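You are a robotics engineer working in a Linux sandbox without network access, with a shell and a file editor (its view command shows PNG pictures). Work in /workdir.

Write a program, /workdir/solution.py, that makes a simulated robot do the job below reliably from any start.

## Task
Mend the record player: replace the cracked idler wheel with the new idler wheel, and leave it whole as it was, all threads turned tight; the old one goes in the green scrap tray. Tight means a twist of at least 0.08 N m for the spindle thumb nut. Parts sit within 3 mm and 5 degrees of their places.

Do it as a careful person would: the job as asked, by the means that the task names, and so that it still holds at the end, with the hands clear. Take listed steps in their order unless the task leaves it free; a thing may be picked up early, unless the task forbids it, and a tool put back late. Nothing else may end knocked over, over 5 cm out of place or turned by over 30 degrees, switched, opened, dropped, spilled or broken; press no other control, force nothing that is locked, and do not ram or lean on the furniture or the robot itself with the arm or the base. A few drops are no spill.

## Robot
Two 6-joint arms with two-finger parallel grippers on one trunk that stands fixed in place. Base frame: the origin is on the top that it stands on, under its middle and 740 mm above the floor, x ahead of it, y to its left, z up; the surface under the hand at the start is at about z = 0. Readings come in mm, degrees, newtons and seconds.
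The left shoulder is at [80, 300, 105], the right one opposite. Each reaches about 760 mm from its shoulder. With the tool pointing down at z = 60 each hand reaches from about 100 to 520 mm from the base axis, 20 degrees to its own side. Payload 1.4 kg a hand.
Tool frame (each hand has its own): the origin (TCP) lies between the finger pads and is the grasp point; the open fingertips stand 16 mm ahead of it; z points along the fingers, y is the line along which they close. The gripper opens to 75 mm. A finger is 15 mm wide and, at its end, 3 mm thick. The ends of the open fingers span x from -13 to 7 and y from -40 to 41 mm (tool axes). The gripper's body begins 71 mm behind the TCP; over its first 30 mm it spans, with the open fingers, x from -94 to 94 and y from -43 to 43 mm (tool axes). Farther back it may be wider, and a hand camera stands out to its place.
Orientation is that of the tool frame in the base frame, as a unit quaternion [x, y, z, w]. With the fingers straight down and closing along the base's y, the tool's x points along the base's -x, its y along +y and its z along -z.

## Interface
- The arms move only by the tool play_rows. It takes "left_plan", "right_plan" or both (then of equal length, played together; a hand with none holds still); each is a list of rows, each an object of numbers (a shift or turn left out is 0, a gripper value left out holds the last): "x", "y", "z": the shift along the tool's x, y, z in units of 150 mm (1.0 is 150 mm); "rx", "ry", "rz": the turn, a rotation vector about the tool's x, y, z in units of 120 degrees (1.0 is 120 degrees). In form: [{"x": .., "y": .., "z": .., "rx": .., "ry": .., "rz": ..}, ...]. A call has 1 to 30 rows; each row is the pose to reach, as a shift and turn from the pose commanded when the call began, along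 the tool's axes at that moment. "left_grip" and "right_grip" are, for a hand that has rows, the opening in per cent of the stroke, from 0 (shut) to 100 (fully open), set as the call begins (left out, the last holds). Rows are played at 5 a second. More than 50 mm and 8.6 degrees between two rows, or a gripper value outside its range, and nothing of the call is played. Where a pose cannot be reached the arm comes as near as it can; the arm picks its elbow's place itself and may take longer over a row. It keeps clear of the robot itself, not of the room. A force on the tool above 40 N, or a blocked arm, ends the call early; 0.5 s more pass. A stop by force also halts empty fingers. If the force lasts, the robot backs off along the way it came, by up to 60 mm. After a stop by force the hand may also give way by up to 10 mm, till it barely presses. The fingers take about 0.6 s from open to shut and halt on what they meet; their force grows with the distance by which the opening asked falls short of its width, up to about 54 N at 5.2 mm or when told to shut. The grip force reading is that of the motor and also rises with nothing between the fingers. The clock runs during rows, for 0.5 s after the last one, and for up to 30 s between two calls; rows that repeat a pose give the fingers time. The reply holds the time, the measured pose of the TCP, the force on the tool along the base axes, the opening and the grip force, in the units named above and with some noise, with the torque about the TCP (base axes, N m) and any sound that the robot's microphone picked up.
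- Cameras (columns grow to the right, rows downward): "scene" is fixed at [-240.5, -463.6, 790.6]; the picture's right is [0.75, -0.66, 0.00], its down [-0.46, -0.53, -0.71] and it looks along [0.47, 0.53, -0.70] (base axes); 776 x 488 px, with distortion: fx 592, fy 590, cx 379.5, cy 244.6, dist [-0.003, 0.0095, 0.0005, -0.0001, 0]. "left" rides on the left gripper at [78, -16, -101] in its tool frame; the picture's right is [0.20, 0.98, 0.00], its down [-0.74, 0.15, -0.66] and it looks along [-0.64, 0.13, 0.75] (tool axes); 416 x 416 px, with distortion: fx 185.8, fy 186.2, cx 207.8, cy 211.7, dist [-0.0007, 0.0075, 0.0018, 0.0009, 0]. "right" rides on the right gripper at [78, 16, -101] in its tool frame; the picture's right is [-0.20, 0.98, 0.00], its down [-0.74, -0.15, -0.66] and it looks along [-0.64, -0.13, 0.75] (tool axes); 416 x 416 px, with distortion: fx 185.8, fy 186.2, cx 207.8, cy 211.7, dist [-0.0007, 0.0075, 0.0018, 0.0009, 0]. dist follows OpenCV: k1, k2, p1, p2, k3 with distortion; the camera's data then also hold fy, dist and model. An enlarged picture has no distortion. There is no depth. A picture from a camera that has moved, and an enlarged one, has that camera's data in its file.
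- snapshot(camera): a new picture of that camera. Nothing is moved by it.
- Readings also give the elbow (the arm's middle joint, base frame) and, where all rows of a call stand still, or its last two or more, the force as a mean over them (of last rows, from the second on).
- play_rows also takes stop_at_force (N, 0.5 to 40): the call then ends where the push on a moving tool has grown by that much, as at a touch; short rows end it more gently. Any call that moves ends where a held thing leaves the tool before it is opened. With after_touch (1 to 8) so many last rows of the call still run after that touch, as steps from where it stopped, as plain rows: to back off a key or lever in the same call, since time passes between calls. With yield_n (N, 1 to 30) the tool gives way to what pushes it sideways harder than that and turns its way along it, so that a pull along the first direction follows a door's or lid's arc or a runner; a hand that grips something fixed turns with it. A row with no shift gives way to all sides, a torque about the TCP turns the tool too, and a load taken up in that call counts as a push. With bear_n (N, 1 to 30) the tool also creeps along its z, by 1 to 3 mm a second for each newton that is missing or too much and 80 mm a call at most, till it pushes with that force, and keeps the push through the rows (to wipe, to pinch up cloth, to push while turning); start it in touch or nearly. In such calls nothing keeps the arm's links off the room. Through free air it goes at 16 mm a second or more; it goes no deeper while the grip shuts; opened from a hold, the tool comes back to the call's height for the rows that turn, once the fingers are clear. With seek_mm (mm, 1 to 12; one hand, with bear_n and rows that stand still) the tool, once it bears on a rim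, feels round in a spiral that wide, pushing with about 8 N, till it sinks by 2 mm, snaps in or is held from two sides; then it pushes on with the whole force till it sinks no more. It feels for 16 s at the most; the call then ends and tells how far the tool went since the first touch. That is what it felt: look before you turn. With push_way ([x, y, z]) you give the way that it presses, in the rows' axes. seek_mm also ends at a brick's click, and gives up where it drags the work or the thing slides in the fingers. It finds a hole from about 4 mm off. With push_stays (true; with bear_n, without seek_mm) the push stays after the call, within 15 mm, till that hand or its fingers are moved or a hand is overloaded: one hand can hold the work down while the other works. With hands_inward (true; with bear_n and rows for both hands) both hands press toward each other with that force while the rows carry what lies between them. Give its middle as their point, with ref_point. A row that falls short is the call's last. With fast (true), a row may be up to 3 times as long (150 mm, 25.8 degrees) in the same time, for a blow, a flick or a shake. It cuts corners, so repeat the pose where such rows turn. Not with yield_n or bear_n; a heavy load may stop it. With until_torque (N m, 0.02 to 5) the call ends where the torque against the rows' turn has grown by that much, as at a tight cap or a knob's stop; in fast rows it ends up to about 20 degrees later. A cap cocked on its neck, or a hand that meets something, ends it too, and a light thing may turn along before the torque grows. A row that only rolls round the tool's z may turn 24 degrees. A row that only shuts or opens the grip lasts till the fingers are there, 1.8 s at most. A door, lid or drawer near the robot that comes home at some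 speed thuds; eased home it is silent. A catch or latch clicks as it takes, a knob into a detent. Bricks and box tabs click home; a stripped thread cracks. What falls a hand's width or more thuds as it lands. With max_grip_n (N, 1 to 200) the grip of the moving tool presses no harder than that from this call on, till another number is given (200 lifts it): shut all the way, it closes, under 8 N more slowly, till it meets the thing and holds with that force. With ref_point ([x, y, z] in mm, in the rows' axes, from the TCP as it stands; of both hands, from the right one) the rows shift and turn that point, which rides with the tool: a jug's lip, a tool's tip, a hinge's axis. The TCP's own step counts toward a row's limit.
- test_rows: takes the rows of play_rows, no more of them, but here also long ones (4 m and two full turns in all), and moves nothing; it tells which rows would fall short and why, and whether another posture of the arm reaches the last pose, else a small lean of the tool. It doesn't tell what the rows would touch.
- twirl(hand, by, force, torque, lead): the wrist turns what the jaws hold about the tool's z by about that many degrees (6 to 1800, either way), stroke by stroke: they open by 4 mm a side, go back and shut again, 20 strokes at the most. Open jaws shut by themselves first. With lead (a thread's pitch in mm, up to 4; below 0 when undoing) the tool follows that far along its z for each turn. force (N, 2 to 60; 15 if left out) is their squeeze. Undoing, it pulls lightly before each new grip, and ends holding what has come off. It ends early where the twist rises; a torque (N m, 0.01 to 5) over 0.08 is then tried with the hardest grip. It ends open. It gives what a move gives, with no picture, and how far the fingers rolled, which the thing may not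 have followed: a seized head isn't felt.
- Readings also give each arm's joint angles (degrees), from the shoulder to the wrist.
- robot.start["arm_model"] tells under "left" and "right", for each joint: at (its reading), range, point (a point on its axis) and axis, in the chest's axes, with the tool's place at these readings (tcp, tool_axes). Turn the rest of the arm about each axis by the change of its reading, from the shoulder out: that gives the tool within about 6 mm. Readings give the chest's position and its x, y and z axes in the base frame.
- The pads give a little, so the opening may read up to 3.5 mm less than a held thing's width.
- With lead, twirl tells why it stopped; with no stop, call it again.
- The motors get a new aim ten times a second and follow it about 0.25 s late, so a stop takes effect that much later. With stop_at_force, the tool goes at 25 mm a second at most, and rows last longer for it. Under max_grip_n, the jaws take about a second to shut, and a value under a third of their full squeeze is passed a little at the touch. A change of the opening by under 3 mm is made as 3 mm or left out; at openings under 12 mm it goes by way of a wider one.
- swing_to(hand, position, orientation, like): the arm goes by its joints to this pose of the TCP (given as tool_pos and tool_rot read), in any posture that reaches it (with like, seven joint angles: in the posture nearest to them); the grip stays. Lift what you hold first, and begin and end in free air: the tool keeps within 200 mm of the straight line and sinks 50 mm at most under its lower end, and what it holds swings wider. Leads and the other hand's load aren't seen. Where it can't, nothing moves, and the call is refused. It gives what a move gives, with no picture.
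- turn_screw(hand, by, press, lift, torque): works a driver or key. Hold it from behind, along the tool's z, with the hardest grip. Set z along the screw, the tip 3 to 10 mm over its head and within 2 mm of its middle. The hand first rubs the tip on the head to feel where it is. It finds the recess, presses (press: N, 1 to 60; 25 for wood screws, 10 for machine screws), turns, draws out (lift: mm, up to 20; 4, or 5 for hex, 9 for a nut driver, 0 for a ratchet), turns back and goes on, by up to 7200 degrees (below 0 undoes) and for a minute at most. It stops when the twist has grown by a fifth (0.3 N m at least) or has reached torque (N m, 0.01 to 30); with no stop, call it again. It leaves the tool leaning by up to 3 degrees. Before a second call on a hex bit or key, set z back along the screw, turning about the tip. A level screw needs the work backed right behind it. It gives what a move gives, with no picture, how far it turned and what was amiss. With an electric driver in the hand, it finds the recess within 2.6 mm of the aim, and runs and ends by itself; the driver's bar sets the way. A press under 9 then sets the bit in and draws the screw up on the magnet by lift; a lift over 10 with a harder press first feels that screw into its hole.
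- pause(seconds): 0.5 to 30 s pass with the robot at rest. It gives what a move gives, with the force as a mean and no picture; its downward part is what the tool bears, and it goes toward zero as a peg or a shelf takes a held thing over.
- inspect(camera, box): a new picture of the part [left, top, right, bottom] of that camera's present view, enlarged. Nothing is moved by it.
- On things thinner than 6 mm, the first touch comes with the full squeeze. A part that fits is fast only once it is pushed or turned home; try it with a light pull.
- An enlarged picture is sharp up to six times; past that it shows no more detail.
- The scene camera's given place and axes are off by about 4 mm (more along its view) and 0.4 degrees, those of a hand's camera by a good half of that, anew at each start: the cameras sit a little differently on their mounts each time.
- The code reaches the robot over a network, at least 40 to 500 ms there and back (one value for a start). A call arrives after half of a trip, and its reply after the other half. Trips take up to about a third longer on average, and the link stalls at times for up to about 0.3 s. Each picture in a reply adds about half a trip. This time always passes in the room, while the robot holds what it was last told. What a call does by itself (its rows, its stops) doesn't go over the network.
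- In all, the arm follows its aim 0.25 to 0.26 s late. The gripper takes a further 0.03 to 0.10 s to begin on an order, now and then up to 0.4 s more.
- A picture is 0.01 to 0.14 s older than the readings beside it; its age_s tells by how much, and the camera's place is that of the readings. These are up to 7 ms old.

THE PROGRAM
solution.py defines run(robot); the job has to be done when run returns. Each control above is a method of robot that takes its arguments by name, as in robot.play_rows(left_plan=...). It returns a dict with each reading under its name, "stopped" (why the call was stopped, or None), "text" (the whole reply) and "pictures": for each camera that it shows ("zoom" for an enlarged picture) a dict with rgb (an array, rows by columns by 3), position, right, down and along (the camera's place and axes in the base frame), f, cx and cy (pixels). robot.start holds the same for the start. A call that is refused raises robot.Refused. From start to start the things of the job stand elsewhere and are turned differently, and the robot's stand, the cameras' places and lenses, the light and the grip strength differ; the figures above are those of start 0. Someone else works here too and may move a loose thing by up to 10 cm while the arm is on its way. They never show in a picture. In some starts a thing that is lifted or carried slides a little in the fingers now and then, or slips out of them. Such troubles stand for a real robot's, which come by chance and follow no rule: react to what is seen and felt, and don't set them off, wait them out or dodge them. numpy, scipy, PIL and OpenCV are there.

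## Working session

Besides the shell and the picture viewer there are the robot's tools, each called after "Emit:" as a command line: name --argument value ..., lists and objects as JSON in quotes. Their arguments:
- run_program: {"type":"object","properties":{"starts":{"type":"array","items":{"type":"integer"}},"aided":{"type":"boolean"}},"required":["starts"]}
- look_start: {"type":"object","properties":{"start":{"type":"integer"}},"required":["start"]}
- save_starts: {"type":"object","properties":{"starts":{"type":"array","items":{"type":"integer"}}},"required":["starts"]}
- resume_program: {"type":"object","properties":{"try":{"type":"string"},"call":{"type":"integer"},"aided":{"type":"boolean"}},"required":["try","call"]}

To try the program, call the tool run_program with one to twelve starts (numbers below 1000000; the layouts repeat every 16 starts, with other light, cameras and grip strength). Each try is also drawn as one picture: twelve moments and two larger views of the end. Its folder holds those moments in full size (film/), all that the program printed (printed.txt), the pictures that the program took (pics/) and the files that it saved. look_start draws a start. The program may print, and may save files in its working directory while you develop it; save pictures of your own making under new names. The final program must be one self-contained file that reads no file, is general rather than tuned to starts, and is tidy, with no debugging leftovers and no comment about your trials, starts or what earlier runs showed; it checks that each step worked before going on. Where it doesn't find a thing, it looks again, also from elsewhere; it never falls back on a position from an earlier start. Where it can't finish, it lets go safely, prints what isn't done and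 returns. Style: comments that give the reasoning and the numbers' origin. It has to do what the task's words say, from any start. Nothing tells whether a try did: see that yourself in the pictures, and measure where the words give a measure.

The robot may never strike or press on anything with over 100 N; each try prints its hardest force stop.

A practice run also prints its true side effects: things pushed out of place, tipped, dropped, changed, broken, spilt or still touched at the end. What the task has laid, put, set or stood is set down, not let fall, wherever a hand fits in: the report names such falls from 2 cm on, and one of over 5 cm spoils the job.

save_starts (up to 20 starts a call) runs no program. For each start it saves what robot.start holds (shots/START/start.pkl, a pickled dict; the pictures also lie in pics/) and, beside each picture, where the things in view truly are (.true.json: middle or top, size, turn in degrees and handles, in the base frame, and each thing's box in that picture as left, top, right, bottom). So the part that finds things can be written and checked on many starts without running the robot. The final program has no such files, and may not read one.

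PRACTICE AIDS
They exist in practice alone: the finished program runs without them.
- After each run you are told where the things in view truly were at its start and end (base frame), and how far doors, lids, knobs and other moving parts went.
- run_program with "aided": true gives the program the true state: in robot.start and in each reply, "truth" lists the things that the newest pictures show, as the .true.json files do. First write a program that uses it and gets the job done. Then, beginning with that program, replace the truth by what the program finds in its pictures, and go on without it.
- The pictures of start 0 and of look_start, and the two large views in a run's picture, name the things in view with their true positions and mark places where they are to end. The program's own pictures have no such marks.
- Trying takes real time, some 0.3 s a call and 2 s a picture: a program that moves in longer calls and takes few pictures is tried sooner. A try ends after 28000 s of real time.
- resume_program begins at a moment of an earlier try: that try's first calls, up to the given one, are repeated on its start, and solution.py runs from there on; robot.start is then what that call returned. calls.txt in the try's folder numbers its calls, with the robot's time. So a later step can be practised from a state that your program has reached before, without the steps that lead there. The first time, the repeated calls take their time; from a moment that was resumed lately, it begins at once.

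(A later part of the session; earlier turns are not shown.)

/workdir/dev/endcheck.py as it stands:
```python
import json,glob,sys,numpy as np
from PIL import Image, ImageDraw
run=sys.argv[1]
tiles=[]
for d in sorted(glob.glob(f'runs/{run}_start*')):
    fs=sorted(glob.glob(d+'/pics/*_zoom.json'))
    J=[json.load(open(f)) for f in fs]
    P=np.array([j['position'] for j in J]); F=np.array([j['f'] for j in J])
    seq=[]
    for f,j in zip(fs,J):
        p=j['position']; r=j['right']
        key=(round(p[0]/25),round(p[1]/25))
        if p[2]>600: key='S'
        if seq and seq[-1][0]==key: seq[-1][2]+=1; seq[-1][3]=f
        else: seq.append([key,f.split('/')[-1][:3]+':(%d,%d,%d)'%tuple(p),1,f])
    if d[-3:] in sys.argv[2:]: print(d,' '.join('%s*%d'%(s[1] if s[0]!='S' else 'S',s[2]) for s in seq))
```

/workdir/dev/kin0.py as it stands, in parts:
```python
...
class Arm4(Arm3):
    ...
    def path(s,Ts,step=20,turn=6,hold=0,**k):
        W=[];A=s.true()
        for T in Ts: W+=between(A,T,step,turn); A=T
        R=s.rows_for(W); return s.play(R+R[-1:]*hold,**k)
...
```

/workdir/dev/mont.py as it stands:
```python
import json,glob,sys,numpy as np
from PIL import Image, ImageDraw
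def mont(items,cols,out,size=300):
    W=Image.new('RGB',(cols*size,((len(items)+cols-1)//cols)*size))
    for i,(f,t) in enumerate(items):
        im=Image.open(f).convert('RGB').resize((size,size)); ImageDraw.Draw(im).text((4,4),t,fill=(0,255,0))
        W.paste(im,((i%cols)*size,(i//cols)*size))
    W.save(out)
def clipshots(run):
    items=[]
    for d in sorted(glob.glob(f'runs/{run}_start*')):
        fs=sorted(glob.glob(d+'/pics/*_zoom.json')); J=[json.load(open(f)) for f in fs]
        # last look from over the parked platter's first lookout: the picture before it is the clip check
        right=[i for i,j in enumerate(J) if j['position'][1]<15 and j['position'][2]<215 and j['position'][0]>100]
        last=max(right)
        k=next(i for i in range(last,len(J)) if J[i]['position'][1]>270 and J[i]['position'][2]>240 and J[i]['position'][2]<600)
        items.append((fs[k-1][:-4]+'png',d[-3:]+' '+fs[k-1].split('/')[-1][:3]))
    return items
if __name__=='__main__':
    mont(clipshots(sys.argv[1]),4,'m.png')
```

View /workdir/m.png

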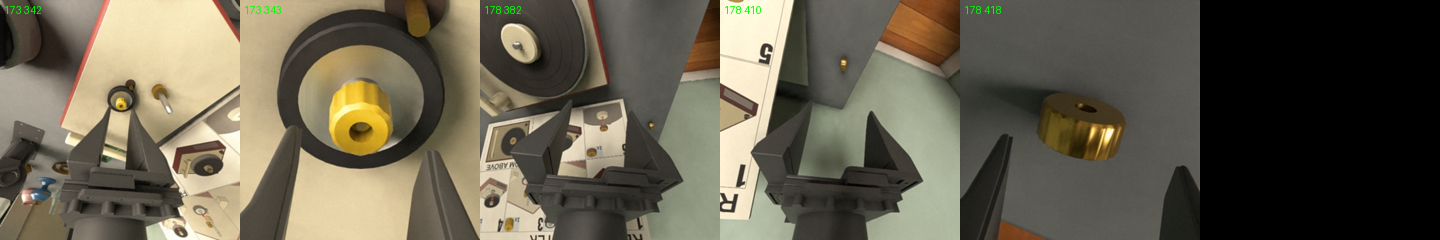

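Emit:
run_program --starts '[175,177,179,180,181,182,183,184,185,187,188,189]' --aided false

```text
start 175: the program ran to its end; ended at 572 s after 446 calls; force stops 0; side effects: none; picture: runs/060_start175/film.png
truly, at the start (base frame, mm): portable record player middle [219.0, 57.0, 56.0], turned -112.0 degrees; new idler wheel middle [166.0, -204.0, 5.0], turned -120.0 degrees; turntable platter middle [235.0, 85.0, 82.0], turned -112.0 degrees; spindle thumb nut middle [235.0, 85.0, 108.0], turned -112.0 degrees; scrap top [263.0, -175.0, 4.0], turned -90.0 degrees; tent card middle [428.0, -400.0, 25.0], turned -90.0 degrees; green scrap tray middle [263.0, -175.0, 11.0], turned -90.0 degrees; finished oil lamp middle [448.0, -520.0, 111.0], turned -120.0 degrees; shade ring middle [208.0, -390.0, 5.0], turned -70.0 degrees; leaflet middle [512.0, 39.0, 133.0], turned -93.0 degrees; china lamp font middle [178.0, -580.0, 48.0], turned -90.0 degrees; lamp burner middle [81.0, -446.0, 20.0], turned 50.0 degrees
truly, at the end (base frame, mm): portable record player middle [219.0, 57.0, 56.0], turned -112.0 degrees; turntable platter middle [235.0, 85.0, 82.0], turned -114.0 degrees; spindle thumb nut middle [235.0, 85.0, 108.0], turned -80.0 degrees; cracked idler wheel middle [255.0, -179.0, 9.0], turned -153.0 degrees; scrap top [263.0, -175.0, 4.0], turned -90.0 degrees; shade ring middle [208.0, -390.0, 5.0], turned -70.0 degrees; green scrap tray middle [263.0, -175.0, 11.0], turned -90.0 degrees; tent card middle [428.0, -400.0, 25.0], turned -90.0 degrees; lamp burner middle [81.0, -446.0, 20.0], turned 50.0 degrees; finished oil lamp middle [448.0, -520.0, 111.0], turned -120.0 degrees; china lamp font middle [178.0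, -580.0, 48.0], turned -90.0 degrees; leaflet middle [512.0, 39.0, 133.0], turned -93.0 degrees
The record player is mended.

start 177: the program ran to its end; ended at 806 s after 629 calls; force stops 0; side effects: none; picture: runs/060_start177/film.png
truly, at the start (base frame, mm): portable record player middle [224.0, 50.0, 56.0], turned -60.0 degrees; new idler wheel middle [36.0, -159.0, 5.0], turned -87.0 degrees; turntable platter middle [211.0, 80.0, 82.0], turned -60.0 degrees; spindle thumb nut middle [211.0, 80.0, 108.0], turned -60.0 degrees; scrap top [263.0, -175.0, 4.0], turned -90.0 degrees; tent card middle [428.0, -400.0, 25.0], turned -90.0 degrees; green scrap tray middle [263.0, -175.0, 11.0], turned -90.0 degrees; finished oil lamp middle [448.0, -520.0, 111.0], turned -120.0 degrees; shade ring middle [208.0, -390.0, 5.0], turned -70.0 degrees; leaflet middle [514.0, -49.0, 133.0], turned -84.0 degrees; china lamp font middle [178.0, -580.0, 48.0], turned -90.0 degrees; lamp burner middle [81.0, -446.0, 20.0], turned 50.0 degrees
truly, at the end (base frame, mm): portable record player middle [224.0, 50.0, 56.0], turned -60.0 degrees; turntable platter middle [211.0, 80.0, 82.0], turned -62.0 degrees; spindle thumb nut middle [211.0, 80.0, 108.0], turned -73.0 degrees; cracked idler wheel middle [257.0, -179.0, 9.0], turned -146.0 degrees; scrap top [263.0, -175.0, 4.0], turned -90.0 degrees; shade ring middle [208.0, -390.0, 5.0], turned -70.0 degrees; green scrap tray middle [263.0, -175.0, 11.0], turned -90.0 degrees; tent card middle [428.0, -400.0, 25.0], turned -90.0 degrees; lamp burner middle [81.0, -446.0, 20.0], turned 50.0 degrees; finished oil lamp middle [448.0, -520.0, 111.0], turned -120.0 degrees; china lamp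 font middle [178.0, -580.0, 48.0], turned -90.0 degrees; leaflet middle [514.0, -49.0, 133.0], turned -84.0 degrees
The record player is mended.

start 179: the program ran to its end; ended at 741 s after 491 calls; force stops 0; side effects: none; picture: runs/060_start179/film.png
truly, at the start (base frame, mm): portable record player middle [197.0, 85.0, 56.0], turned -102.0 degrees; new idler wheel middle [139.0, -185.0, 5.0], turned -51.0 degrees; turntable platter middle [208.0, 116.0, 82.0], turned -102.0 degrees; spindle thumb nut middle [208.0, 116.0, 108.0], turned -102.0 degrees; scrap top [263.0, -175.0, 4.0], turned -90.0 degrees; green scrap tray middle [263.0, -175.0, 11.0], turned -90.0 degrees; shade ring middle [208.0, -390.0, 5.0], turned -70.0 degrees; tent card middle [428.0, -400.0, 25.0], turned -90.0 degrees; finished oil lamp middle [448.0, -520.0, 111.0], turned -120.0 degrees; lamp burner middle [81.0, -446.0, 20.0], turned 50.0 degrees; leaflet middle [455.0, -35.0, 133.0], turned -96.0 degrees; china lamp font middle [178.0, -580.0, 48.0], turned -90.0 degrees
truly, at the end (base frame, mm): portable record player middle [197.0, 85.0, 56.0], turned -102.0 degrees; turntable platter middle [208.0, 116.0, 82.0], turned -100.0 degrees; spindle thumb nut middle [208.0, 116.0, 108.0], turned -50.0 degrees; cracked idler wheel middle [261.0, -177.0, 9.0], turned 153.0 degrees; scrap top [263.0, -175.0, 4.0], turned -90.0 degrees; shade ring middle [208.0, -390.0, 5.0], turned -70.0 degrees; green scrap tray middle [263.0, -175.0, 11.0], turned -90.0 degrees; tent card middle [428.0, -400.0, 25.0], turned -90.0 degrees; lamp burner middle [81.0, -446.0, 20.0], turned 50.0 degrees; finished oil lamp middle [448.0, -520.0, 111.0], turned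 -120.0 degrees; china lamp font middle [178.0, -580.0, 48.0], turned -90.0 degrees; leaflet middle [455.0, -35.0, 133.0], turned -96.0 degrees
The record player is mended.

start 180: the program ran to its end; ended at 549 s after 578 calls; force stops 0; side effects: none; picture: runs/060_start180/film.png
truly, at the start (base frame, mm): portable record player middle [249.0, 72.0, 56.0], turned -103.0 degrees; new idler wheel middle [152.0, -244.0, 5.0], turned -78.0 degrees; turntable platter middle [260.0, 103.0, 82.0], turned -103.0 degrees; spindle thumb nut middle [260.0, 103.0, 108.0], turned -103.0 degrees; scrap top [263.0, -175.0, 4.0], turned -90.0 degrees; tent card middle [428.0, -400.0, 25.0], turned -90.0 degrees; green scrap tray middle [263.0, -175.0, 11.0], turned -90.0 degrees; finished oil lamp middle [448.0, -520.0, 111.0], turned -120.0 degrees; shade ring middle [208.0, -390.0, 5.0], turned -70.0 degrees; leaflet middle [501.0, -5.0, 133.0], turned -91.0 degrees; china lamp font middle [178.0, -580.0, 48.0], turned -90.0 degrees; lamp burner middle [81.0, -446.0, 20.0], turned 50.0 degrees
truly, at the end (base frame, mm): portable record player middle [249.0, 72.0, 56.0], turned -103.0 degrees; turntable platter middle [260.0, 103.0, 82.0], turned -100.0 degrees; spindle thumb nut middle [260.0, 103.0, 108.0], turned -90.0 degrees; cracked idler wheel middle [255.0, -178.0, 9.0], turned -150.0 degrees; scrap top [263.0, -175.0, 4.0], turned -90.0 degrees; shade ring middle [208.0, -390.0, 5.0], turned -70.0 degrees; green scrap tray middle [263.0, -175.0, 11.0], turned -90.0 degrees; tent card middle [428.0, -400.0, 25.0], turned -90.0 degrees; lamp burner middle [81.0, -446.0, 20.0], turned 50.0 degrees; finished oil lamp middle [448.0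, -520.0, 111.0], turned -120.0 degrees; china lamp font middle [178.0, -580.0, 48.0], turned -90.0 degrees; leaflet middle [501.0, -5.0, 133.0], turned -91.0 degrees
The record player is mended.

start 181: the program ran to its end; ended at 704 s after 489 calls; force stops 0; side effects: none; picture: runs/060_start181/film.png
truly, at the start (base frame, mm): portable record player middle [269.0, 64.0, 56.0], turned -94.0 degrees; new idler wheel middle [143.0, -203.0, 5.0], turned -115.0 degrees; turntable platter middle [275.0, 95.0, 82.0], turned -94.0 degrees; spindle thumb nut middle [275.0, 95.0, 108.0], turned -94.0 degrees; scrap top [263.0, -175.0, 4.0], turned -90.0 degrees; tent card middle [428.0, -400.0, 25.0], turned -90.0 degrees; green scrap tray middle [263.0, -175.0, 11.0], turned -90.0 degrees; finished oil lamp middle [448.0, -520.0, 111.0], turned -120.0 degrees; shade ring middle [208.0, -390.0, 5.0], turned -70.0 degrees; leaflet middle [506.0, -46.0, 133.0], turned -86.0 degrees; china lamp font middle [178.0, -580.0, 48.0], turned -90.0 degrees; lamp burner middle [81.0, -446.0, 20.0], turned 50.0 degrees
truly, at the end (base frame, mm): portable record player middle [269.0, 64.0, 56.0], turned -94.0 degrees; turntable platter middle [275.0, 95.0, 82.0], turned -94.0 degrees; spindle thumb nut middle [275.0, 95.0, 108.0], turned -58.0 degrees; cracked idler wheel middle [255.0, -179.0, 9.0], turned -147.0 degrees; scrap top [263.0, -175.0, 4.0], turned -90.0 degrees; shade ring middle [208.0, -390.0, 5.0], turned -70.0 degrees; green scrap tray middle [263.0, -175.0, 11.0], turned -90.0 degrees; tent card middle [428.0, -400.0, 25.0], turned -90.0 degrees; lamp burner middle [81.0, -446.0, 20.0], turned 50.0 degrees; finished oil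 lamp middle [448.0, -520.0, 111.0], turned -120.0 degrees; china lamp font middle [178.0, -580.0, 48.0], turned -90.0 degrees; leaflet middle [506.0, -46.0, 133.0], turned -86.0 degrees
The record player is mended.

start 182: the program ran to its end; ended at 694 s after 570 calls; force stops 0; side effects: none; picture: runs/060_start182/film.png
truly, at the start (base frame, mm): portable record player middle [270.0, 41.0, 56.0], turned -77.0 degrees; new idler wheel middle [157.0, -227.0, 5.0], turned -75.0 degrees; turntable platter middle [267.0, 73.0, 82.0], turned -77.0 degrees; spindle thumb nut middle [267.0, 73.0, 108.0], turned -77.0 degrees; scrap top [263.0, -175.0, 4.0], turned -90.0 degrees; tent card middle [428.0, -400.0, 25.0], turned -90.0 degrees; green scrap tray middle [263.0, -175.0, 11.0], turned -90.0 degrees; finished oil lamp middle [448.0, -520.0, 111.0], turned -120.0 degrees; shade ring middle [208.0, -390.0, 5.0], turned -70.0 degrees; leaflet middle [517.0, 42.0, 133.0], turned -90.0 degrees; china lamp font middle [178.0, -580.0, 48.0], turned -90.0 degrees; lamp burner middle [81.0, -446.0, 20.0], turned 50.0 degrees
truly, at the end (base frame, mm): portable record player middle [270.0, 41.0, 56.0], turned -77.0 degrees; turntable platter middle [267.0, 73.0, 82.0], turned -77.0 degrees; spindle thumb nut middle [267.0, 73.0, 108.0], turned -128.0 degrees; cracked idler wheel middle [257.0, -176.0, 9.0], turned -147.0 degrees; scrap top [263.0, -175.0, 4.0], turned -90.0 degrees; shade ring middle [208.0, -390.0, 5.0], turned -70.0 degrees; green scrap tray middle [263.0, -175.0, 11.0], turned -90.0 degrees; tent card middle [428.0, -400.0, 25.0], turned -90.0 degrees; finished oil lamp middle [448.0, -520.0, 111.0], turned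 -120.0 degrees; china lamp font middle [178.0, -580.0, 48.0], turned -90.0 degrees; leaflet middle [517.0, 42.0, 133.0], turned -90.0 degrees
The record player is mended.

start 183: the program ran to its end; ended at 767 s after 479 calls; force stops 0; side effects: none; picture: runs/060_start183/film.png
truly, at the start (base frame, mm): portable record player middle [248.0, 51.0, 56.0], turned -76.0 degrees; new idler wheel middle [70.0, -85.0, 5.0], turned -66.0 degrees; turntable platter middle [245.0, 83.0, 82.0], turned -76.0 degrees; spindle thumb nut middle [245.0, 83.0, 108.0], turned -76.0 degrees; scrap top [263.0, -175.0, 4.0], turned -90.0 degrees; tent card middle [428.0, -400.0, 25.0], turned -90.0 degrees; green scrap tray middle [263.0, -175.0, 11.0], turned -90.0 degrees; finished oil lamp middle [448.0, -520.0, 111.0], turned -120.0 degrees; leaflet middle [522.0, -99.0, 133.0], turned -94.0 degrees; shade ring middle [208.0, -390.0, 5.0], turned -70.0 degrees; china lamp font middle [178.0, -580.0, 48.0], turned -90.0 degrees; lamp burner middle [81.0, -446.0, 20.0], turned 50.0 degrees
truly, at the end (base frame, mm): portable record player middle [249.0, 51.0, 56.0], turned -76.0 degrees; turntable platter middle [245.0, 84.0, 82.0], turned -76.0 degrees; spindle thumb nut middle [245.0, 83.0, 108.0], turned -51.0 degrees; cracked idler wheel middle [256.0, -178.0, 9.0], turned -141.0 degrees; scrap top [263.0, -175.0, 4.0], turned -90.0 degrees; shade ring middle [208.0, -390.0, 5.0], turned -70.0 degrees; green scrap tray middle [263.0, -175.0, 11.0], turned -90.0 degrees; tent card middle [428.0, -400.0, 25.0], turned -90.0 degrees; lamp burner middle [81.0, -446.0, 20.0], turned 50.0 degrees; finished oil lamp middle [448.0, -520.0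, 111.0], turned -120.0 degrees; china lamp font middle [178.0, -580.0, 48.0], turned -90.0 degrees; leaflet middle [522.0, -99.0, 133.0], turned -94.0 degrees
The record player is mended.

start 184: the program ran to its end; ended at 689 s after 464 calls; force stops 0; side effects: none; picture: runs/060_start184/film.png
truly, at the start (base frame, mm): portable record player middle [220.0, 53.0, 56.0], turned -82.0 degrees; new idler wheel middle [48.0, -115.0, 5.0], turned -99.0 degrees; turntable platter middle [220.0, 85.0, 82.0], turned -82.0 degrees; spindle thumb nut middle [220.0, 85.0, 108.0], turned -82.0 degrees; scrap top [263.0, -175.0, 4.0], turned -90.0 degrees; tent card middle [428.0, -400.0, 25.0], turned -90.0 degrees; green scrap tray middle [263.0, -175.0, 11.0], turned -90.0 degrees; finished oil lamp middle [448.0, -520.0, 111.0], turned -120.0 degrees; leaflet middle [461.0, 79.0, 133.0], turned -88.0 degrees
truly, at the end (base frame, mm): portable record player middle [220.0, 53.0, 56.0], turned -82.0 degrees; turntable platter middle [220.0, 85.0, 82.0], turned -82.0 degrees; spindle thumb nut middle [220.0, 85.0, 108.0], turned -23.0 degrees; cracked idler wheel middle [256.0, -179.0, 9.0], turned -153.0 degrees; scrap top [263.0, -175.0, 4.0], turned -90.0 degrees; shade ring middle [208.0, -390.0, 5.0], turned -70.0 degrees; green scrap tray middle [263.0, -175.0, 11.0], turned -90.0 degrees; tent card middle [428.0, -400.0, 25.0], turned -90.0 degrees; finished oil lamp middle [448.0, -520.0, 111.0], turned -120.0 degrees; leaflet middle [461.0, 79.0, 133.0], turned -88.0 degrees
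The record player is mended.

start 185: the program ran to its end; ended at 789 s after 531 calls; force stops 0; side effects: none; picture: runs/060_start185/film.png
truly, at the start (base frame, mm): portable record player middle [230.0, 65.0, 56.0], turned -59.0 degrees; new idler wheel middle [142.0, -203.0, 5.0], turned -107.0 degrees; turntable platter middle [217.0, 95.0, 82.0], turned -59.0 degrees; spindle thumb nut middle [217.0, 95.0, 108.0], turned -59.0 degrees; scrap top [263.0, -175.0, 4.0], turned -90.0 degrees; tent card middle [428.0, -400.0, 25.0], turned -90.0 degrees; green scrap tray middle [263.0, -175.0, 11.0], turned -90.0 degrees; finished oil lamp middle [448.0, -520.0, 111.0], turned -120.0 degrees; leaflet middle [522.0, 83.0, 133.0], turned -91.0 degrees; shade ring middle [208.0, -390.0, 5.0], turned -70.0 degrees; china lamp font middle [178.0, -580.0, 48.0], turned -90.0 degrees
truly, at the end (base frame, mm): portable record player middle [230.0, 65.0, 56.0], turned -59.0 degrees; turntable platter middle [217.0, 95.0, 82.0], turned -59.0 degrees; spindle thumb nut middle [217.0, 95.0, 108.0], turned -67.0 degrees; cracked idler wheel middle [257.0, -178.0, 9.0], turned -144.0 degrees; scrap top [263.0, -175.0, 4.0], turned -90.0 degrees; shade ring middle [208.0, -390.0, 5.0], turned -70.0 degrees; green scrap tray middle [263.0, -175.0, 11.0], turned -90.0 degrees; tent card middle [428.0, -400.0, 25.0], turned -90.0 degrees; finished oil lamp middle [448.0, -520.0, 111.0], turned -120.0 degrees; china lamp font middle [178.0, -580.0, 48.0], turned -90.0 degrees; leaflet middle [522.0, 83.0, 133.0], turned -91.0 degrees
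The record player is mended.

start 187: the program ran to its end; ended at 653 s after 606 calls; force stops 0; side effects: none; picture: runs/060_start187/film.png
truly, at the start (base frame, mm): portable record player middle [198.0, 69.0, 56.0], turned -74.0 degrees; new idler wheel middle [53.0, -152.0, 5.0], turned -57.0 degrees; turntable platter middle [192.0, 101.0, 82.0], turned -74.0 degrees; spindle thumb nut middle [192.0, 101.0, 108.0], turned -74.0 degrees; scrap top [263.0, -175.0, 4.0], turned -90.0 degrees; tent card middle [428.0, -400.0, 25.0], turned -90.0 degrees; leaflet middle [503.0, 107.0, 133.0], turned -97.0 degrees; green scrap tray middle [263.0, -175.0, 11.0], turned -90.0 degrees; finished oil lamp middle [448.0, -520.0, 111.0], turned -120.0 degrees; shade ring middle [208.0, -390.0, 5.0], turned -70.0 degrees; china lamp font middle [178.0, -580.0, 48.0], turned -90.0 degrees; lamp burner middle [81.0, -446.0, 20.0], turned 50.0 degrees
truly, at the end (base frame, mm): portable record player middle [198.0, 69.0, 56.0], turned -74.0 degrees; turntable platter middle [192.0, 101.0, 82.0], turned -69.0 degrees; spindle thumb nut middle [192.0, 100.0, 108.0], turned -59.0 degrees; cracked idler wheel middle [260.0, -177.0, 9.0], turned -146.0 degrees; scrap top [263.0, -175.0, 4.0], turned -90.0 degrees; shade ring middle [208.0, -390.0, 5.0], turned -70.0 degrees; green scrap tray middle [263.0, -175.0, 11.0], turned -90.0 degrees; tent card middle [428.0, -400.0, 25.0], turned -90.0 degrees; lamp burner middle [81.0, -446.0, 20.0], turned 50.0 degrees; china lamp font middle [178.0, -580.0, 48.0], turned -90.0 degrees; finished oil lamp middle [448.0, -520.0, 111.0], turned -120.0 degrees; leaflet middle [503.0, 107.0, 133.0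], turned -97.0 degrees
The record player is mended.

start 188: the program ran to its end; ended at 539 s after 482 calls; force stops 0; side effects: none; picture: runs/060_start188/film.png
truly, at the start (base frame, mm): portable record player middle [293.0, 57.0, 56.0], turned -90.0 degrees; new idler wheel middle [129.0, -124.0, 5.0], turned -94.0 degrees; turntable platter middle [297.0, 89.0, 82.0], turned -90.0 degrees; spindle thumb nut middle [297.0, 89.0, 108.0], turned -90.0 degrees; scrap top [263.0, -175.0, 4.0], turned -90.0 degrees; tent card middle [428.0, -400.0, 25.0], turned -90.0 degrees; green scrap tray middle [263.0, -175.0, 11.0], turned -90.0 degrees; finished oil lamp middle [448.0, -520.0, 111.0], turned -120.0 degrees; shade ring middle [208.0, -390.0, 5.0], turned -70.0 degrees; leaflet middle [537.0, 84.0, 133.0], turned -91.0 degrees; china lamp font middle [178.0, -580.0, 48.0], turned -90.0 degrees; lamp burner middle [81.0, -446.0, 20.0], turned 50.0 degrees
truly, at the end (base frame, mm): portable record player middle [293.0, 57.0, 56.0], turned -90.0 degrees; turntable platter middle [297.0, 89.0, 82.0], turned -91.0 degrees; spindle thumb nut middle [297.0, 89.0, 108.0], turned -14.0 degrees; cracked idler wheel middle [255.0, -178.0, 9.0], turned -138.0 degrees; scrap top [263.0, -175.0, 4.0], turned -90.0 degrees; shade ring middle [208.0, -390.0, 5.0], turned -70.0 degrees; green scrap tray middle [263.0, -175.0, 11.0], turned -90.0 degrees; tent card middle [428.0, -400.0, 25.0], turned -90.0 degrees; lamp burner middle [81.0, -446.0, 20.0], turned 50.0 degrees; finished oil lamp middle [448.0, -520.0, 111.0], turned -120.0 degrees; china lamp font middle [178.0, -580.0, 48.0], turned -90.0 degrees; leaflet middle [537.0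, 84.0, 133.0], turned -91.0 degrees
The record player is mended.

start 189: the program ran to its end; ended at 566 s after 460 calls; force stops 0; side effects: none; picture: runs/060_start189/film.png
truly, at the start (base frame, mm): portable record player middle [214.0, 34.0, 56.0], turned -87.0 degrees; new idler wheel middle [135.0, -194.0, 5.0], turned -125.0 degrees; turntable platter middle [216.0, 66.0, 82.0], turned -87.0 degrees; spindle thumb nut middle [216.0, 66.0, 108.0], turned -87.0 degrees; scrap top [263.0, -175.0, 4.0], turned -90.0 degrees; tent card middle [428.0, -400.0, 25.0], turned -90.0 degrees; green scrap tray middle [263.0, -175.0, 11.0], turned -90.0 degrees; finished oil lamp middle [448.0, -520.0, 111.0], turned -120.0 degrees; shade ring middle [208.0, -390.0, 5.0], turned -70.0 degrees; leaflet middle [495.0, -19.0, 133.0], turned -82.0 degrees; china lamp font middle [178.0, -580.0, 48.0], turned -90.0 degrees; lamp burner middle [81.0, -446.0, 20.0], turned 50.0 degrees
truly, at the end (base frame, mm): portable record player middle [214.0, 34.0, 56.0], turned -87.0 degrees; turntable platter middle [217.0, 66.0, 82.0], turned -87.0 degrees; spindle thumb nut middle [216.0, 66.0, 108.0], turned -26.0 degrees; cracked idler wheel middle [257.0, -177.0, 9.0], turned -146.0 degrees; scrap top [263.0, -175.0, 4.0], turned -90.0 degrees; shade ring middle [208.0, -390.0, 5.0], turned -70.0 degrees; green scrap tray middle [263.0, -175.0, 11.0], turned -90.0 degrees; tent card middle [428.0, -400.0, 25.0], turned -90.0 degrees; lamp burner middle [81.0, -446.0, 20.0], turned 50.0 degrees; finished oil lamp middle [448.0, -520.0, 111.0], turned -120.0 degrees; china lamp font middle [178.0, -580.0, 48.0], turned -90.0 degrees; leaflet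 middle [495.0, -19.0, 133.0], turned -82.0 degrees
The record player is mended.
```

```bash
cd /workdir; cmp solution.py solution_060.py && cmp solution.py runs/060_start189/solution.py && echo same; cp -r src src_060; sed -i "s/J\[i\]\['position'\]\[1\]>270/J[i]['position'][1]>250/" dev/mont.py; python3 dev/mont.py 060; python3 dev/endcheck.py 060 175 177 179 180 181 182 183 184 185 187 188 189 | sed 's/runs.060_start//' | cut -c1-4,190-
```

```text
same
175 27:(324,112,142)*1 136:(157,139,227)*8 151:(164,277,150)*1 160:(148,136,217)*8 175:(125,112,193)*2 S*1 187:(186,-202,252)*2 192:(94,15,195)*10 210:(158,-164,146)*3 S*1 222:(124,-214,252)*2 227:(63,-179,137)*5 240:(93,13,203)*12 266:(136,174,250)*2 270:(144,187,201)*8 285:(146,132,206)*14 311:(173,273,251)*6 326:(157,141,249)*10 345:(243,205,252)*4 352:(324,115,155)*2 356:(323,111,124)*2 361:(184,13,266)*4 366:(185,9,237)*26 489:(169,21,239)*2
177 :(263,126,226)*3 050:(262,127,226)*11 095:(262,126,230)*8 132:(249,247,137)*1 142:(132,138,229)*10 160:(161,294,153)*1 169:(129,85,217)*10 188:(96,148,194)*2 S*1 200:(192,-221,254)*2 204:(178,-68,197)*8 219:(164,-166,143)*2 227:(160,-167,133)*1 S*1 231:(74,-203,256)*2 371:(90,-222,149)*4 382:(176,-223,137)*1 390:(97,-211,253)*2 395:(184,-245,135)*4 405:(181,-70,201)*16 436:(93,147,252)*10 454:(132,83,209)*10 474:(167,297,253)*2 479:(157,294,167)*1 481:(139,266,147)*3 489:(130,136,254)*16 518:(236,209,251)*4 524:(240,179,146)*4 534:(157,8,267)*36 680:(143,18,242)*2
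179 (275,156,141)*1 135:(140,178,232)*8 153:(146,293,157)*1 162:(126,159,221)*8 177:(191,238,194)*2 S*1 190:(189,-192,252)*2 194:(73,32,198)*12 219:(176,-204,254)*2 223:(161,-12,194)*2 226:(166,-13,179)*4 232:(164,-12,168)*8 247:(164,-161,147)*3 S*1 259:(98,-202,251)*2 265:(35,-179,138)*1 267:(39,-176,121)*3 275:(73,30,207)*18 310:(115,210,258)*13 332:(127,156,213)*10 352:(150,310,262)*4 363:(150,287,140)*1 365:(150,287,140)*1 369:(136,175,258)*2 372:(137,174,246)*6 381:(137,175,249)*2 385:(137,174,247)*6 398:(202,245,258)*7 408:(273,161,154)*5 419:(164,48,266)*32 540:(133,81,242)*2
180 4:(313,149,225)*23 131:(181,152,229)*8 146:(166,297,153)*1 155:(176,142,219)*8 170:(146,120,196)*2 S*1 182:(183,-214,255)*2 187:(137,9,194)*1 188:(137,9,193)*13 212:(162,-164,145)*1 213:(162,-164,145)*2 S*1 223:(163,-164,257)*2 340:(107,-209,165)*1 347:(133,-237,257)*1 349:(133,-237,257)*1 352:(34,-197,136)*1 354:(42,-196,119)*3 363:(137,7,202)*2 366:(140,8,190)*8 384:(158,184,251)*5 391:(166,197,204)*8 405:(177,140,210)*10 425:(174,299,254)*6 440:(181,150,251)*10 460:(259,232,251)*18 481:(328,147,153)*4 490:(217,26,267)*32 621:(188,53,239)*2
181 35:(197,146,227)*8 151:(165,300,153)*1 160:(196,131,218)*12 182:(238,210,190)*2 S*1 194:(193,-192,255)*2 198:(160,-6,194)*4 205:(163,-6,170)*6 217:(159,-164,146)*3 S*1 228:(109,-207,252)*2 245:(50,-190,144)*1 247:(55,-186,125)*4 259:(78,-199,130)*1 268:(93,-204,253)*2 275:(54,-182,134)*4 286:(161,-9,204)*10 305:(163,-7,183)*2 310:(167,172,252)*10 329:(183,120,208)*16 359:(175,301,254)*6 373:(196,145,251)*10 393:(260,235,253)*2 397:(317,153,155)*4 407:(234,21,267)*10 426:(238,18,235)*18 513:(237,17,230)*6
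182 6:(313,133,222)*32 140:(219,125,146)*1 150:(184,125,230)*14 175:(187,293,155)*1 184:(168,79,223)*12 205:(194,173,192)*2 S*1 217:(201,-201,248)*2 222:(187,-54,190)*14 246:(158,-160,144)*2 254:(156,-163,137)*1 S*1 258:(136,-227,251)*2 299:(76,-195,149)*4 310:(140,-221,129)*1 318:(91,-199,246)*2 323:(146,-240,126)*1 326:(145,-236,114)*3 334:(189,-57,198)*16 365:(143,145,254)*2 369:(191,175,204)*8 383:(172,81,213)*12 406:(194,293,255)*2 410:(186,294,168)*1 413:(188,290,149)*3 421:(183,122,255)*8 438:(146,223,254)*4 444:(205,130,158)*16 475:(221,73,239)*8 489:(227,-1,267)*34 618:(200,24,242)*2
183 129:(326,160,137)*1 139:(181,147,231)*8 154:(156,305,155)*1 163:(168,101,222)*10 182:(198,182,196)*2 S*1 194:(190,-202,251)*2 198:(158,-49,193)*4 205:(163,-44,167)*6 217:(160,-167,146)*3 S*1 229:(79,-154,254)*2 236:(110,-198,105)*4 249:(155,-275,91)*1 257:(100,-209,250)*2 262:(52,-157,132)*4 273:(174,-58,197)*14 300:(147,165,255)*2 304:(199,183,207)*8 319:(171,99,213)*12 342:(162,307,255)*6 357:(178,144,256)*12 380:(259,252,254)*4 387:(323,162,150)*1 389:(324,159,133)*3 396:(193,14,264)*32 531:(179,29,241)*2
184 6:(145,145,228)*8 153:(159,287,154)*1 162:(127,105,222)*8 177:(159,195,192)*2 S*1 190:(103,-204,248)*2 194:(126,-41,197)*8 209:(157,-163,147)*2 217:(153,-161,140)*1 S*1 221:(68,-177,252)*2 241:(89,-211,104)*1 243:(89,-213,90)*1 245:(90,-212,78)*3 256:(155,-255,88)*1 265:(89,-198,248)*2 269:(48,-140,136)*1 271:(51,-135,123)*3 280:(126,-42,198)*12 304:(109,166,255)*2 309:(159,195,205)*8 323:(130,104,212)*8 340:(160,302,253)*2 346:(155,287,167)*4 357:(143,143,254)*8 374:(202,234,252)*2 378:(267,157,154)*4 388:(175,14,266)*4 393:(175,9,237)*12 433:(178,12,233)*2 440:(178,12,233)*4 455:(178,12,231)*2 462:(178,11,230)*2 480:(178,12,229)*2 498:(179,11,230)*2 505:(178,13,229)*4
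185 )*1 039:(159,-91,253)*1 041:(111,-27,234)*1 044:(223,-132,229)*1 050:(283,147,250)*23 143:(270,280,141)*1 152:(153,156,233)*10 172:(157,286,158)*1 181:(155,103,225)*8 196:(128,174,200)*2 S*1 209:(192,-209,253)*2 213:(183,-58,194)*14 238:(164,-163,150)*3 S*1 249:(111,-216,258)*2 292:(68,-185,153)*4 302:(161,-224,134)*1 311:(98,-201,252)*2 318:(65,-198,133)*4 329:(201,-64,200)*2 332:(199,-61,186)*8 350:(116,166,258)*2 354:(143,183,211)*10 372:(155,104,215)*8 389:(159,302,259)*2 395:(154,286,171)*4 406:(152,155,257)*8 422:(247,231,260)*8 438:(180,29,260)*34 582:(163,38,236)*2
187 (289,151,142)*1 142:(129,168,231)*8 158:(152,303,155)*1 167:(120,118,220)*8 181:(121,200,195)*2 S*1 194:(183,-204,262)*2 198:(128,-45,203)*12 219:(170,-162,147)*2 227:(173,-160,140)*1 S*1 231:(100,-220,263)*2 335:(24,-215,162)*2 339:(21,-211,136)*2 346:(89,-156,149)*1 354:(95,-214,260)*2 359:(68,-204,135)*4 370:(126,-47,207)*16 401:(95,188,257)*2 405:(135,203,206)*2 408:(137,202,188)*2 411:(136,200,176)*4 419:(122,118,210)*16 449:(161,306,256)*3 457:(160,283,149)*1 459:(163,281,138)*1 461:(160,282,136)*4 472:(116,158,255)*16 501:(216,236,254)*4 507:(286,153,155)*1 509:(288,149,136)*3 516:(140,35,270)*36 654:(110,97,240)*2
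188 31:(211,126,224)*8 146:(186,293,149)*1 155:(195,97,216)*8 170:(249,185,194)*2 S*1 183:(192,-212,256)*2 187:(197,-30,194)*14 212:(165,-177,149)*3 S*1 223:(89,-188,259)*2 229:(65,-203,138)*4 239:(197,-32,200)*10 261:(178,154,246)*12 283:(187,88,206)*2 286:(189,89,195)*8 303:(190,296,248)*2 307:(184,293,161)*4 323:(188,292,246)*2 327:(171,289,159)*4 337:(211,127,250)*2 340:(213,127,240)*8 357:(274,220,245)*18 378:(331,139,152)*4 387:(250,5,271)*36 524:(237,10,245)*2
189 23:(242,283,140)*1 133:(150,135,231)*8 150:(132,247,152)*1 159:(132,95,224)*8 174:(169,184,195)*2 S*1 186:(192,-197,251)*2 191:(108,-48,195)*4 197:(113,-46,166)*6 209:(157,-164,145)*3 S*1 220:(106,-203,252)*2 225:(27,-192,138)*4 236:(109,-47,201)*4 242:(114,-47,187)*8 254:(111,-46,175)*2 261:(112,-43,180)*2 266:(119,158,255)*2 270:(106,139,210)*10 288:(132,96,213)*10 308:(145,259,257)*2 314:(132,249,167)*5 327:(149,135,255)*14 353:(202,318,255)*4 360:(240,281,151)*4 369:(170,2,265)*34 503:(158,14,242)*2
```

View /workdir/m.png

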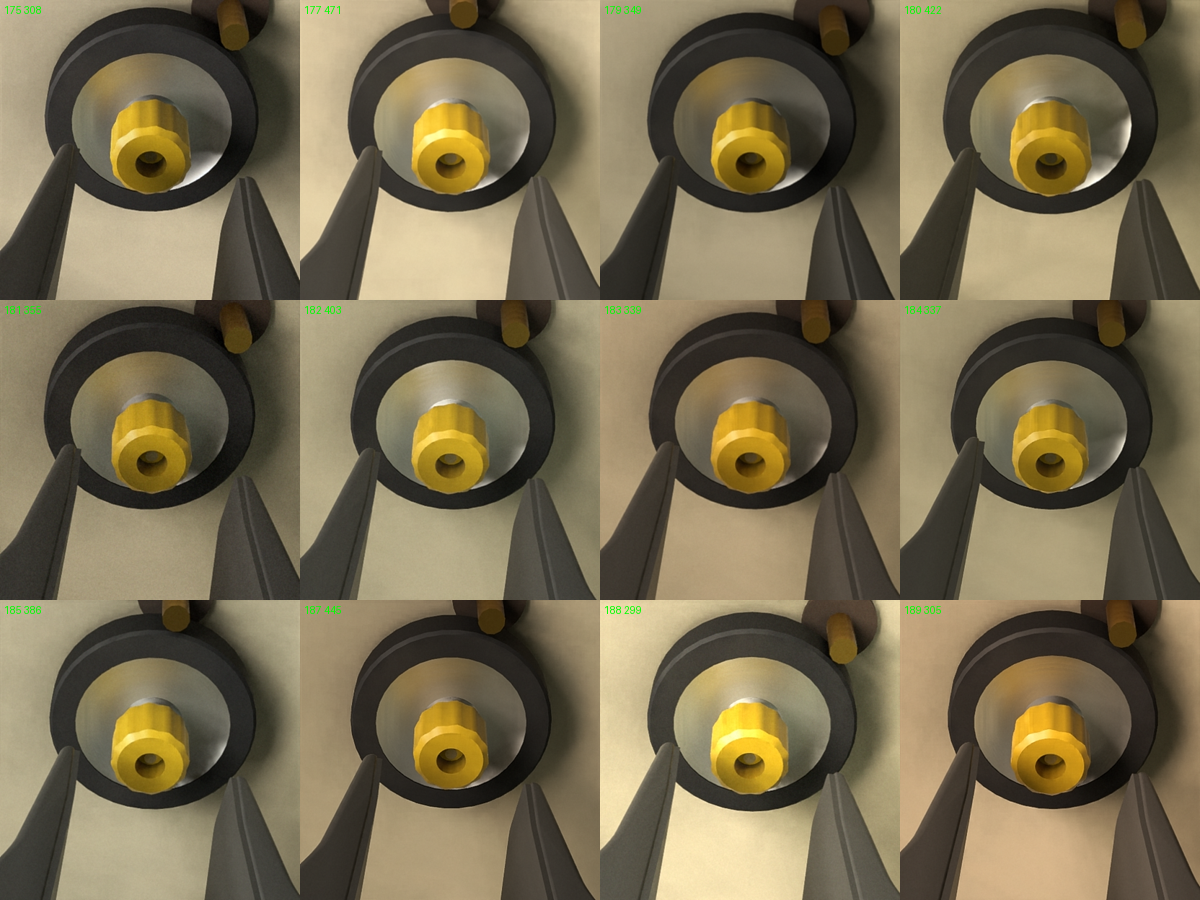

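```bash
cd /workdir; python3 - <<'E'
import sys,glob; sys.path.insert(0,'dev')
from mont import mont
items=[]
for s,rng,pick in ((179,(208,224),None),(188,(306,328),None),(180,(339,353),None),(182,(443,490),None)):
    fs=[f for f in sorted(glob.glob(f'runs/060_start{s}/pics/*_zoom.png')) if rng[0]<=int(f.split('/')[-1][:3])<=rng[1]]
    import numpy as np
    idx=np.unique(np.linspace(0,len(fs)-1,6).round().astype(int)); row=[(fs[i],f'{s} '+fs[i].split('/')[-1][:3]) for i in idx]
    items+=row+[row[-1]]*(6-len(row))
mont(items,6,'m.png',250)
E
```

```text
(no output)
```

View /workdir/m.png

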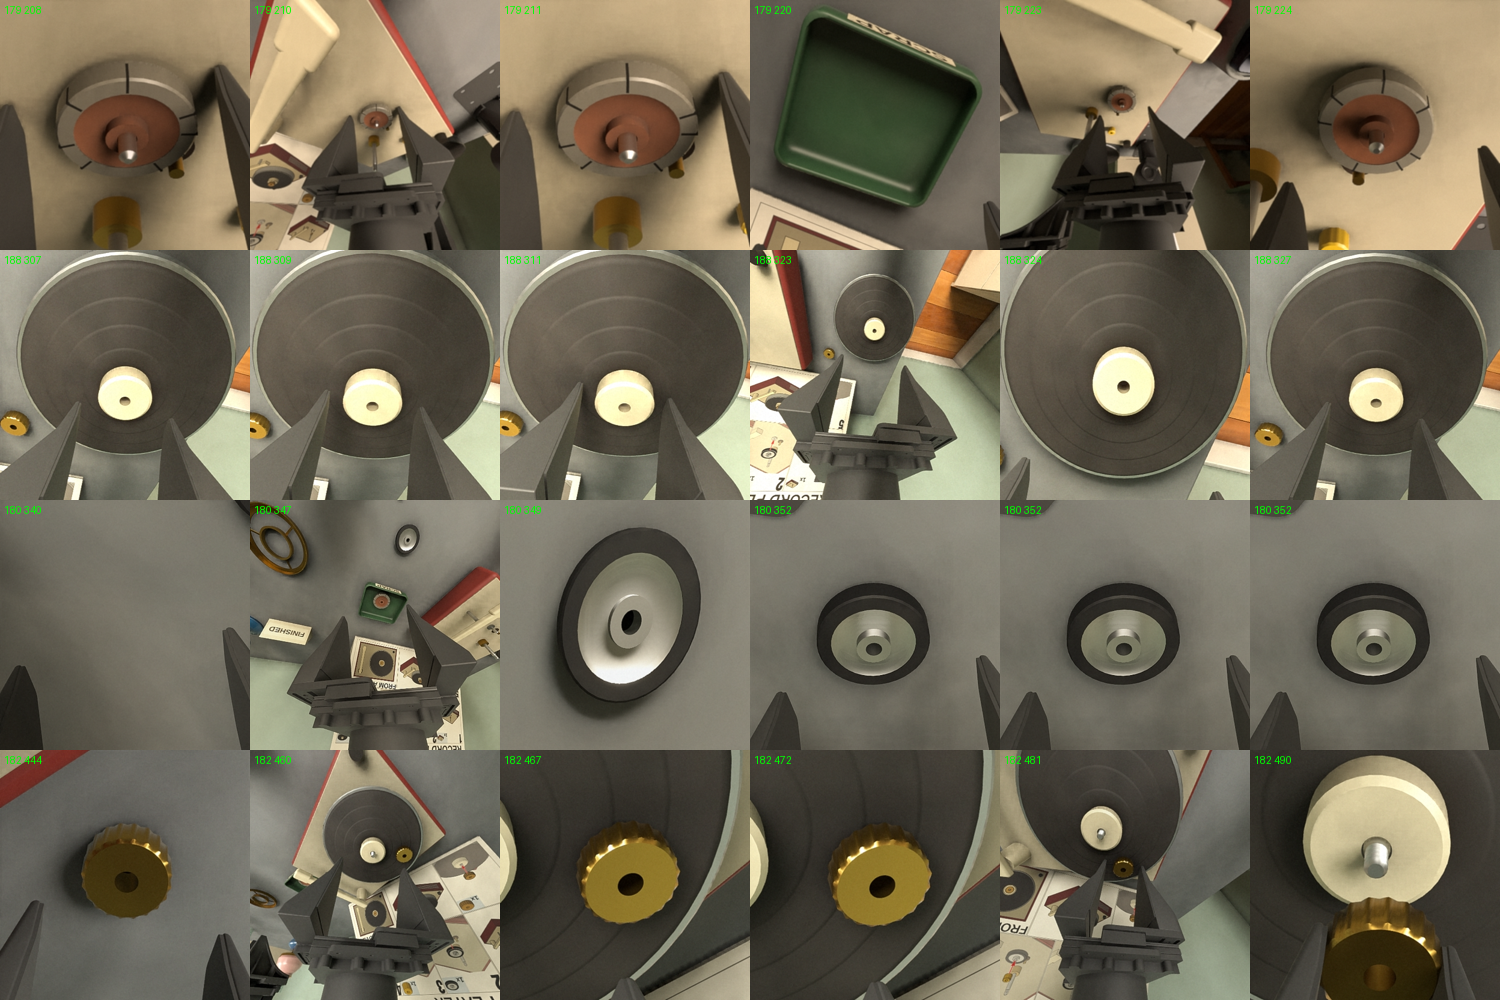

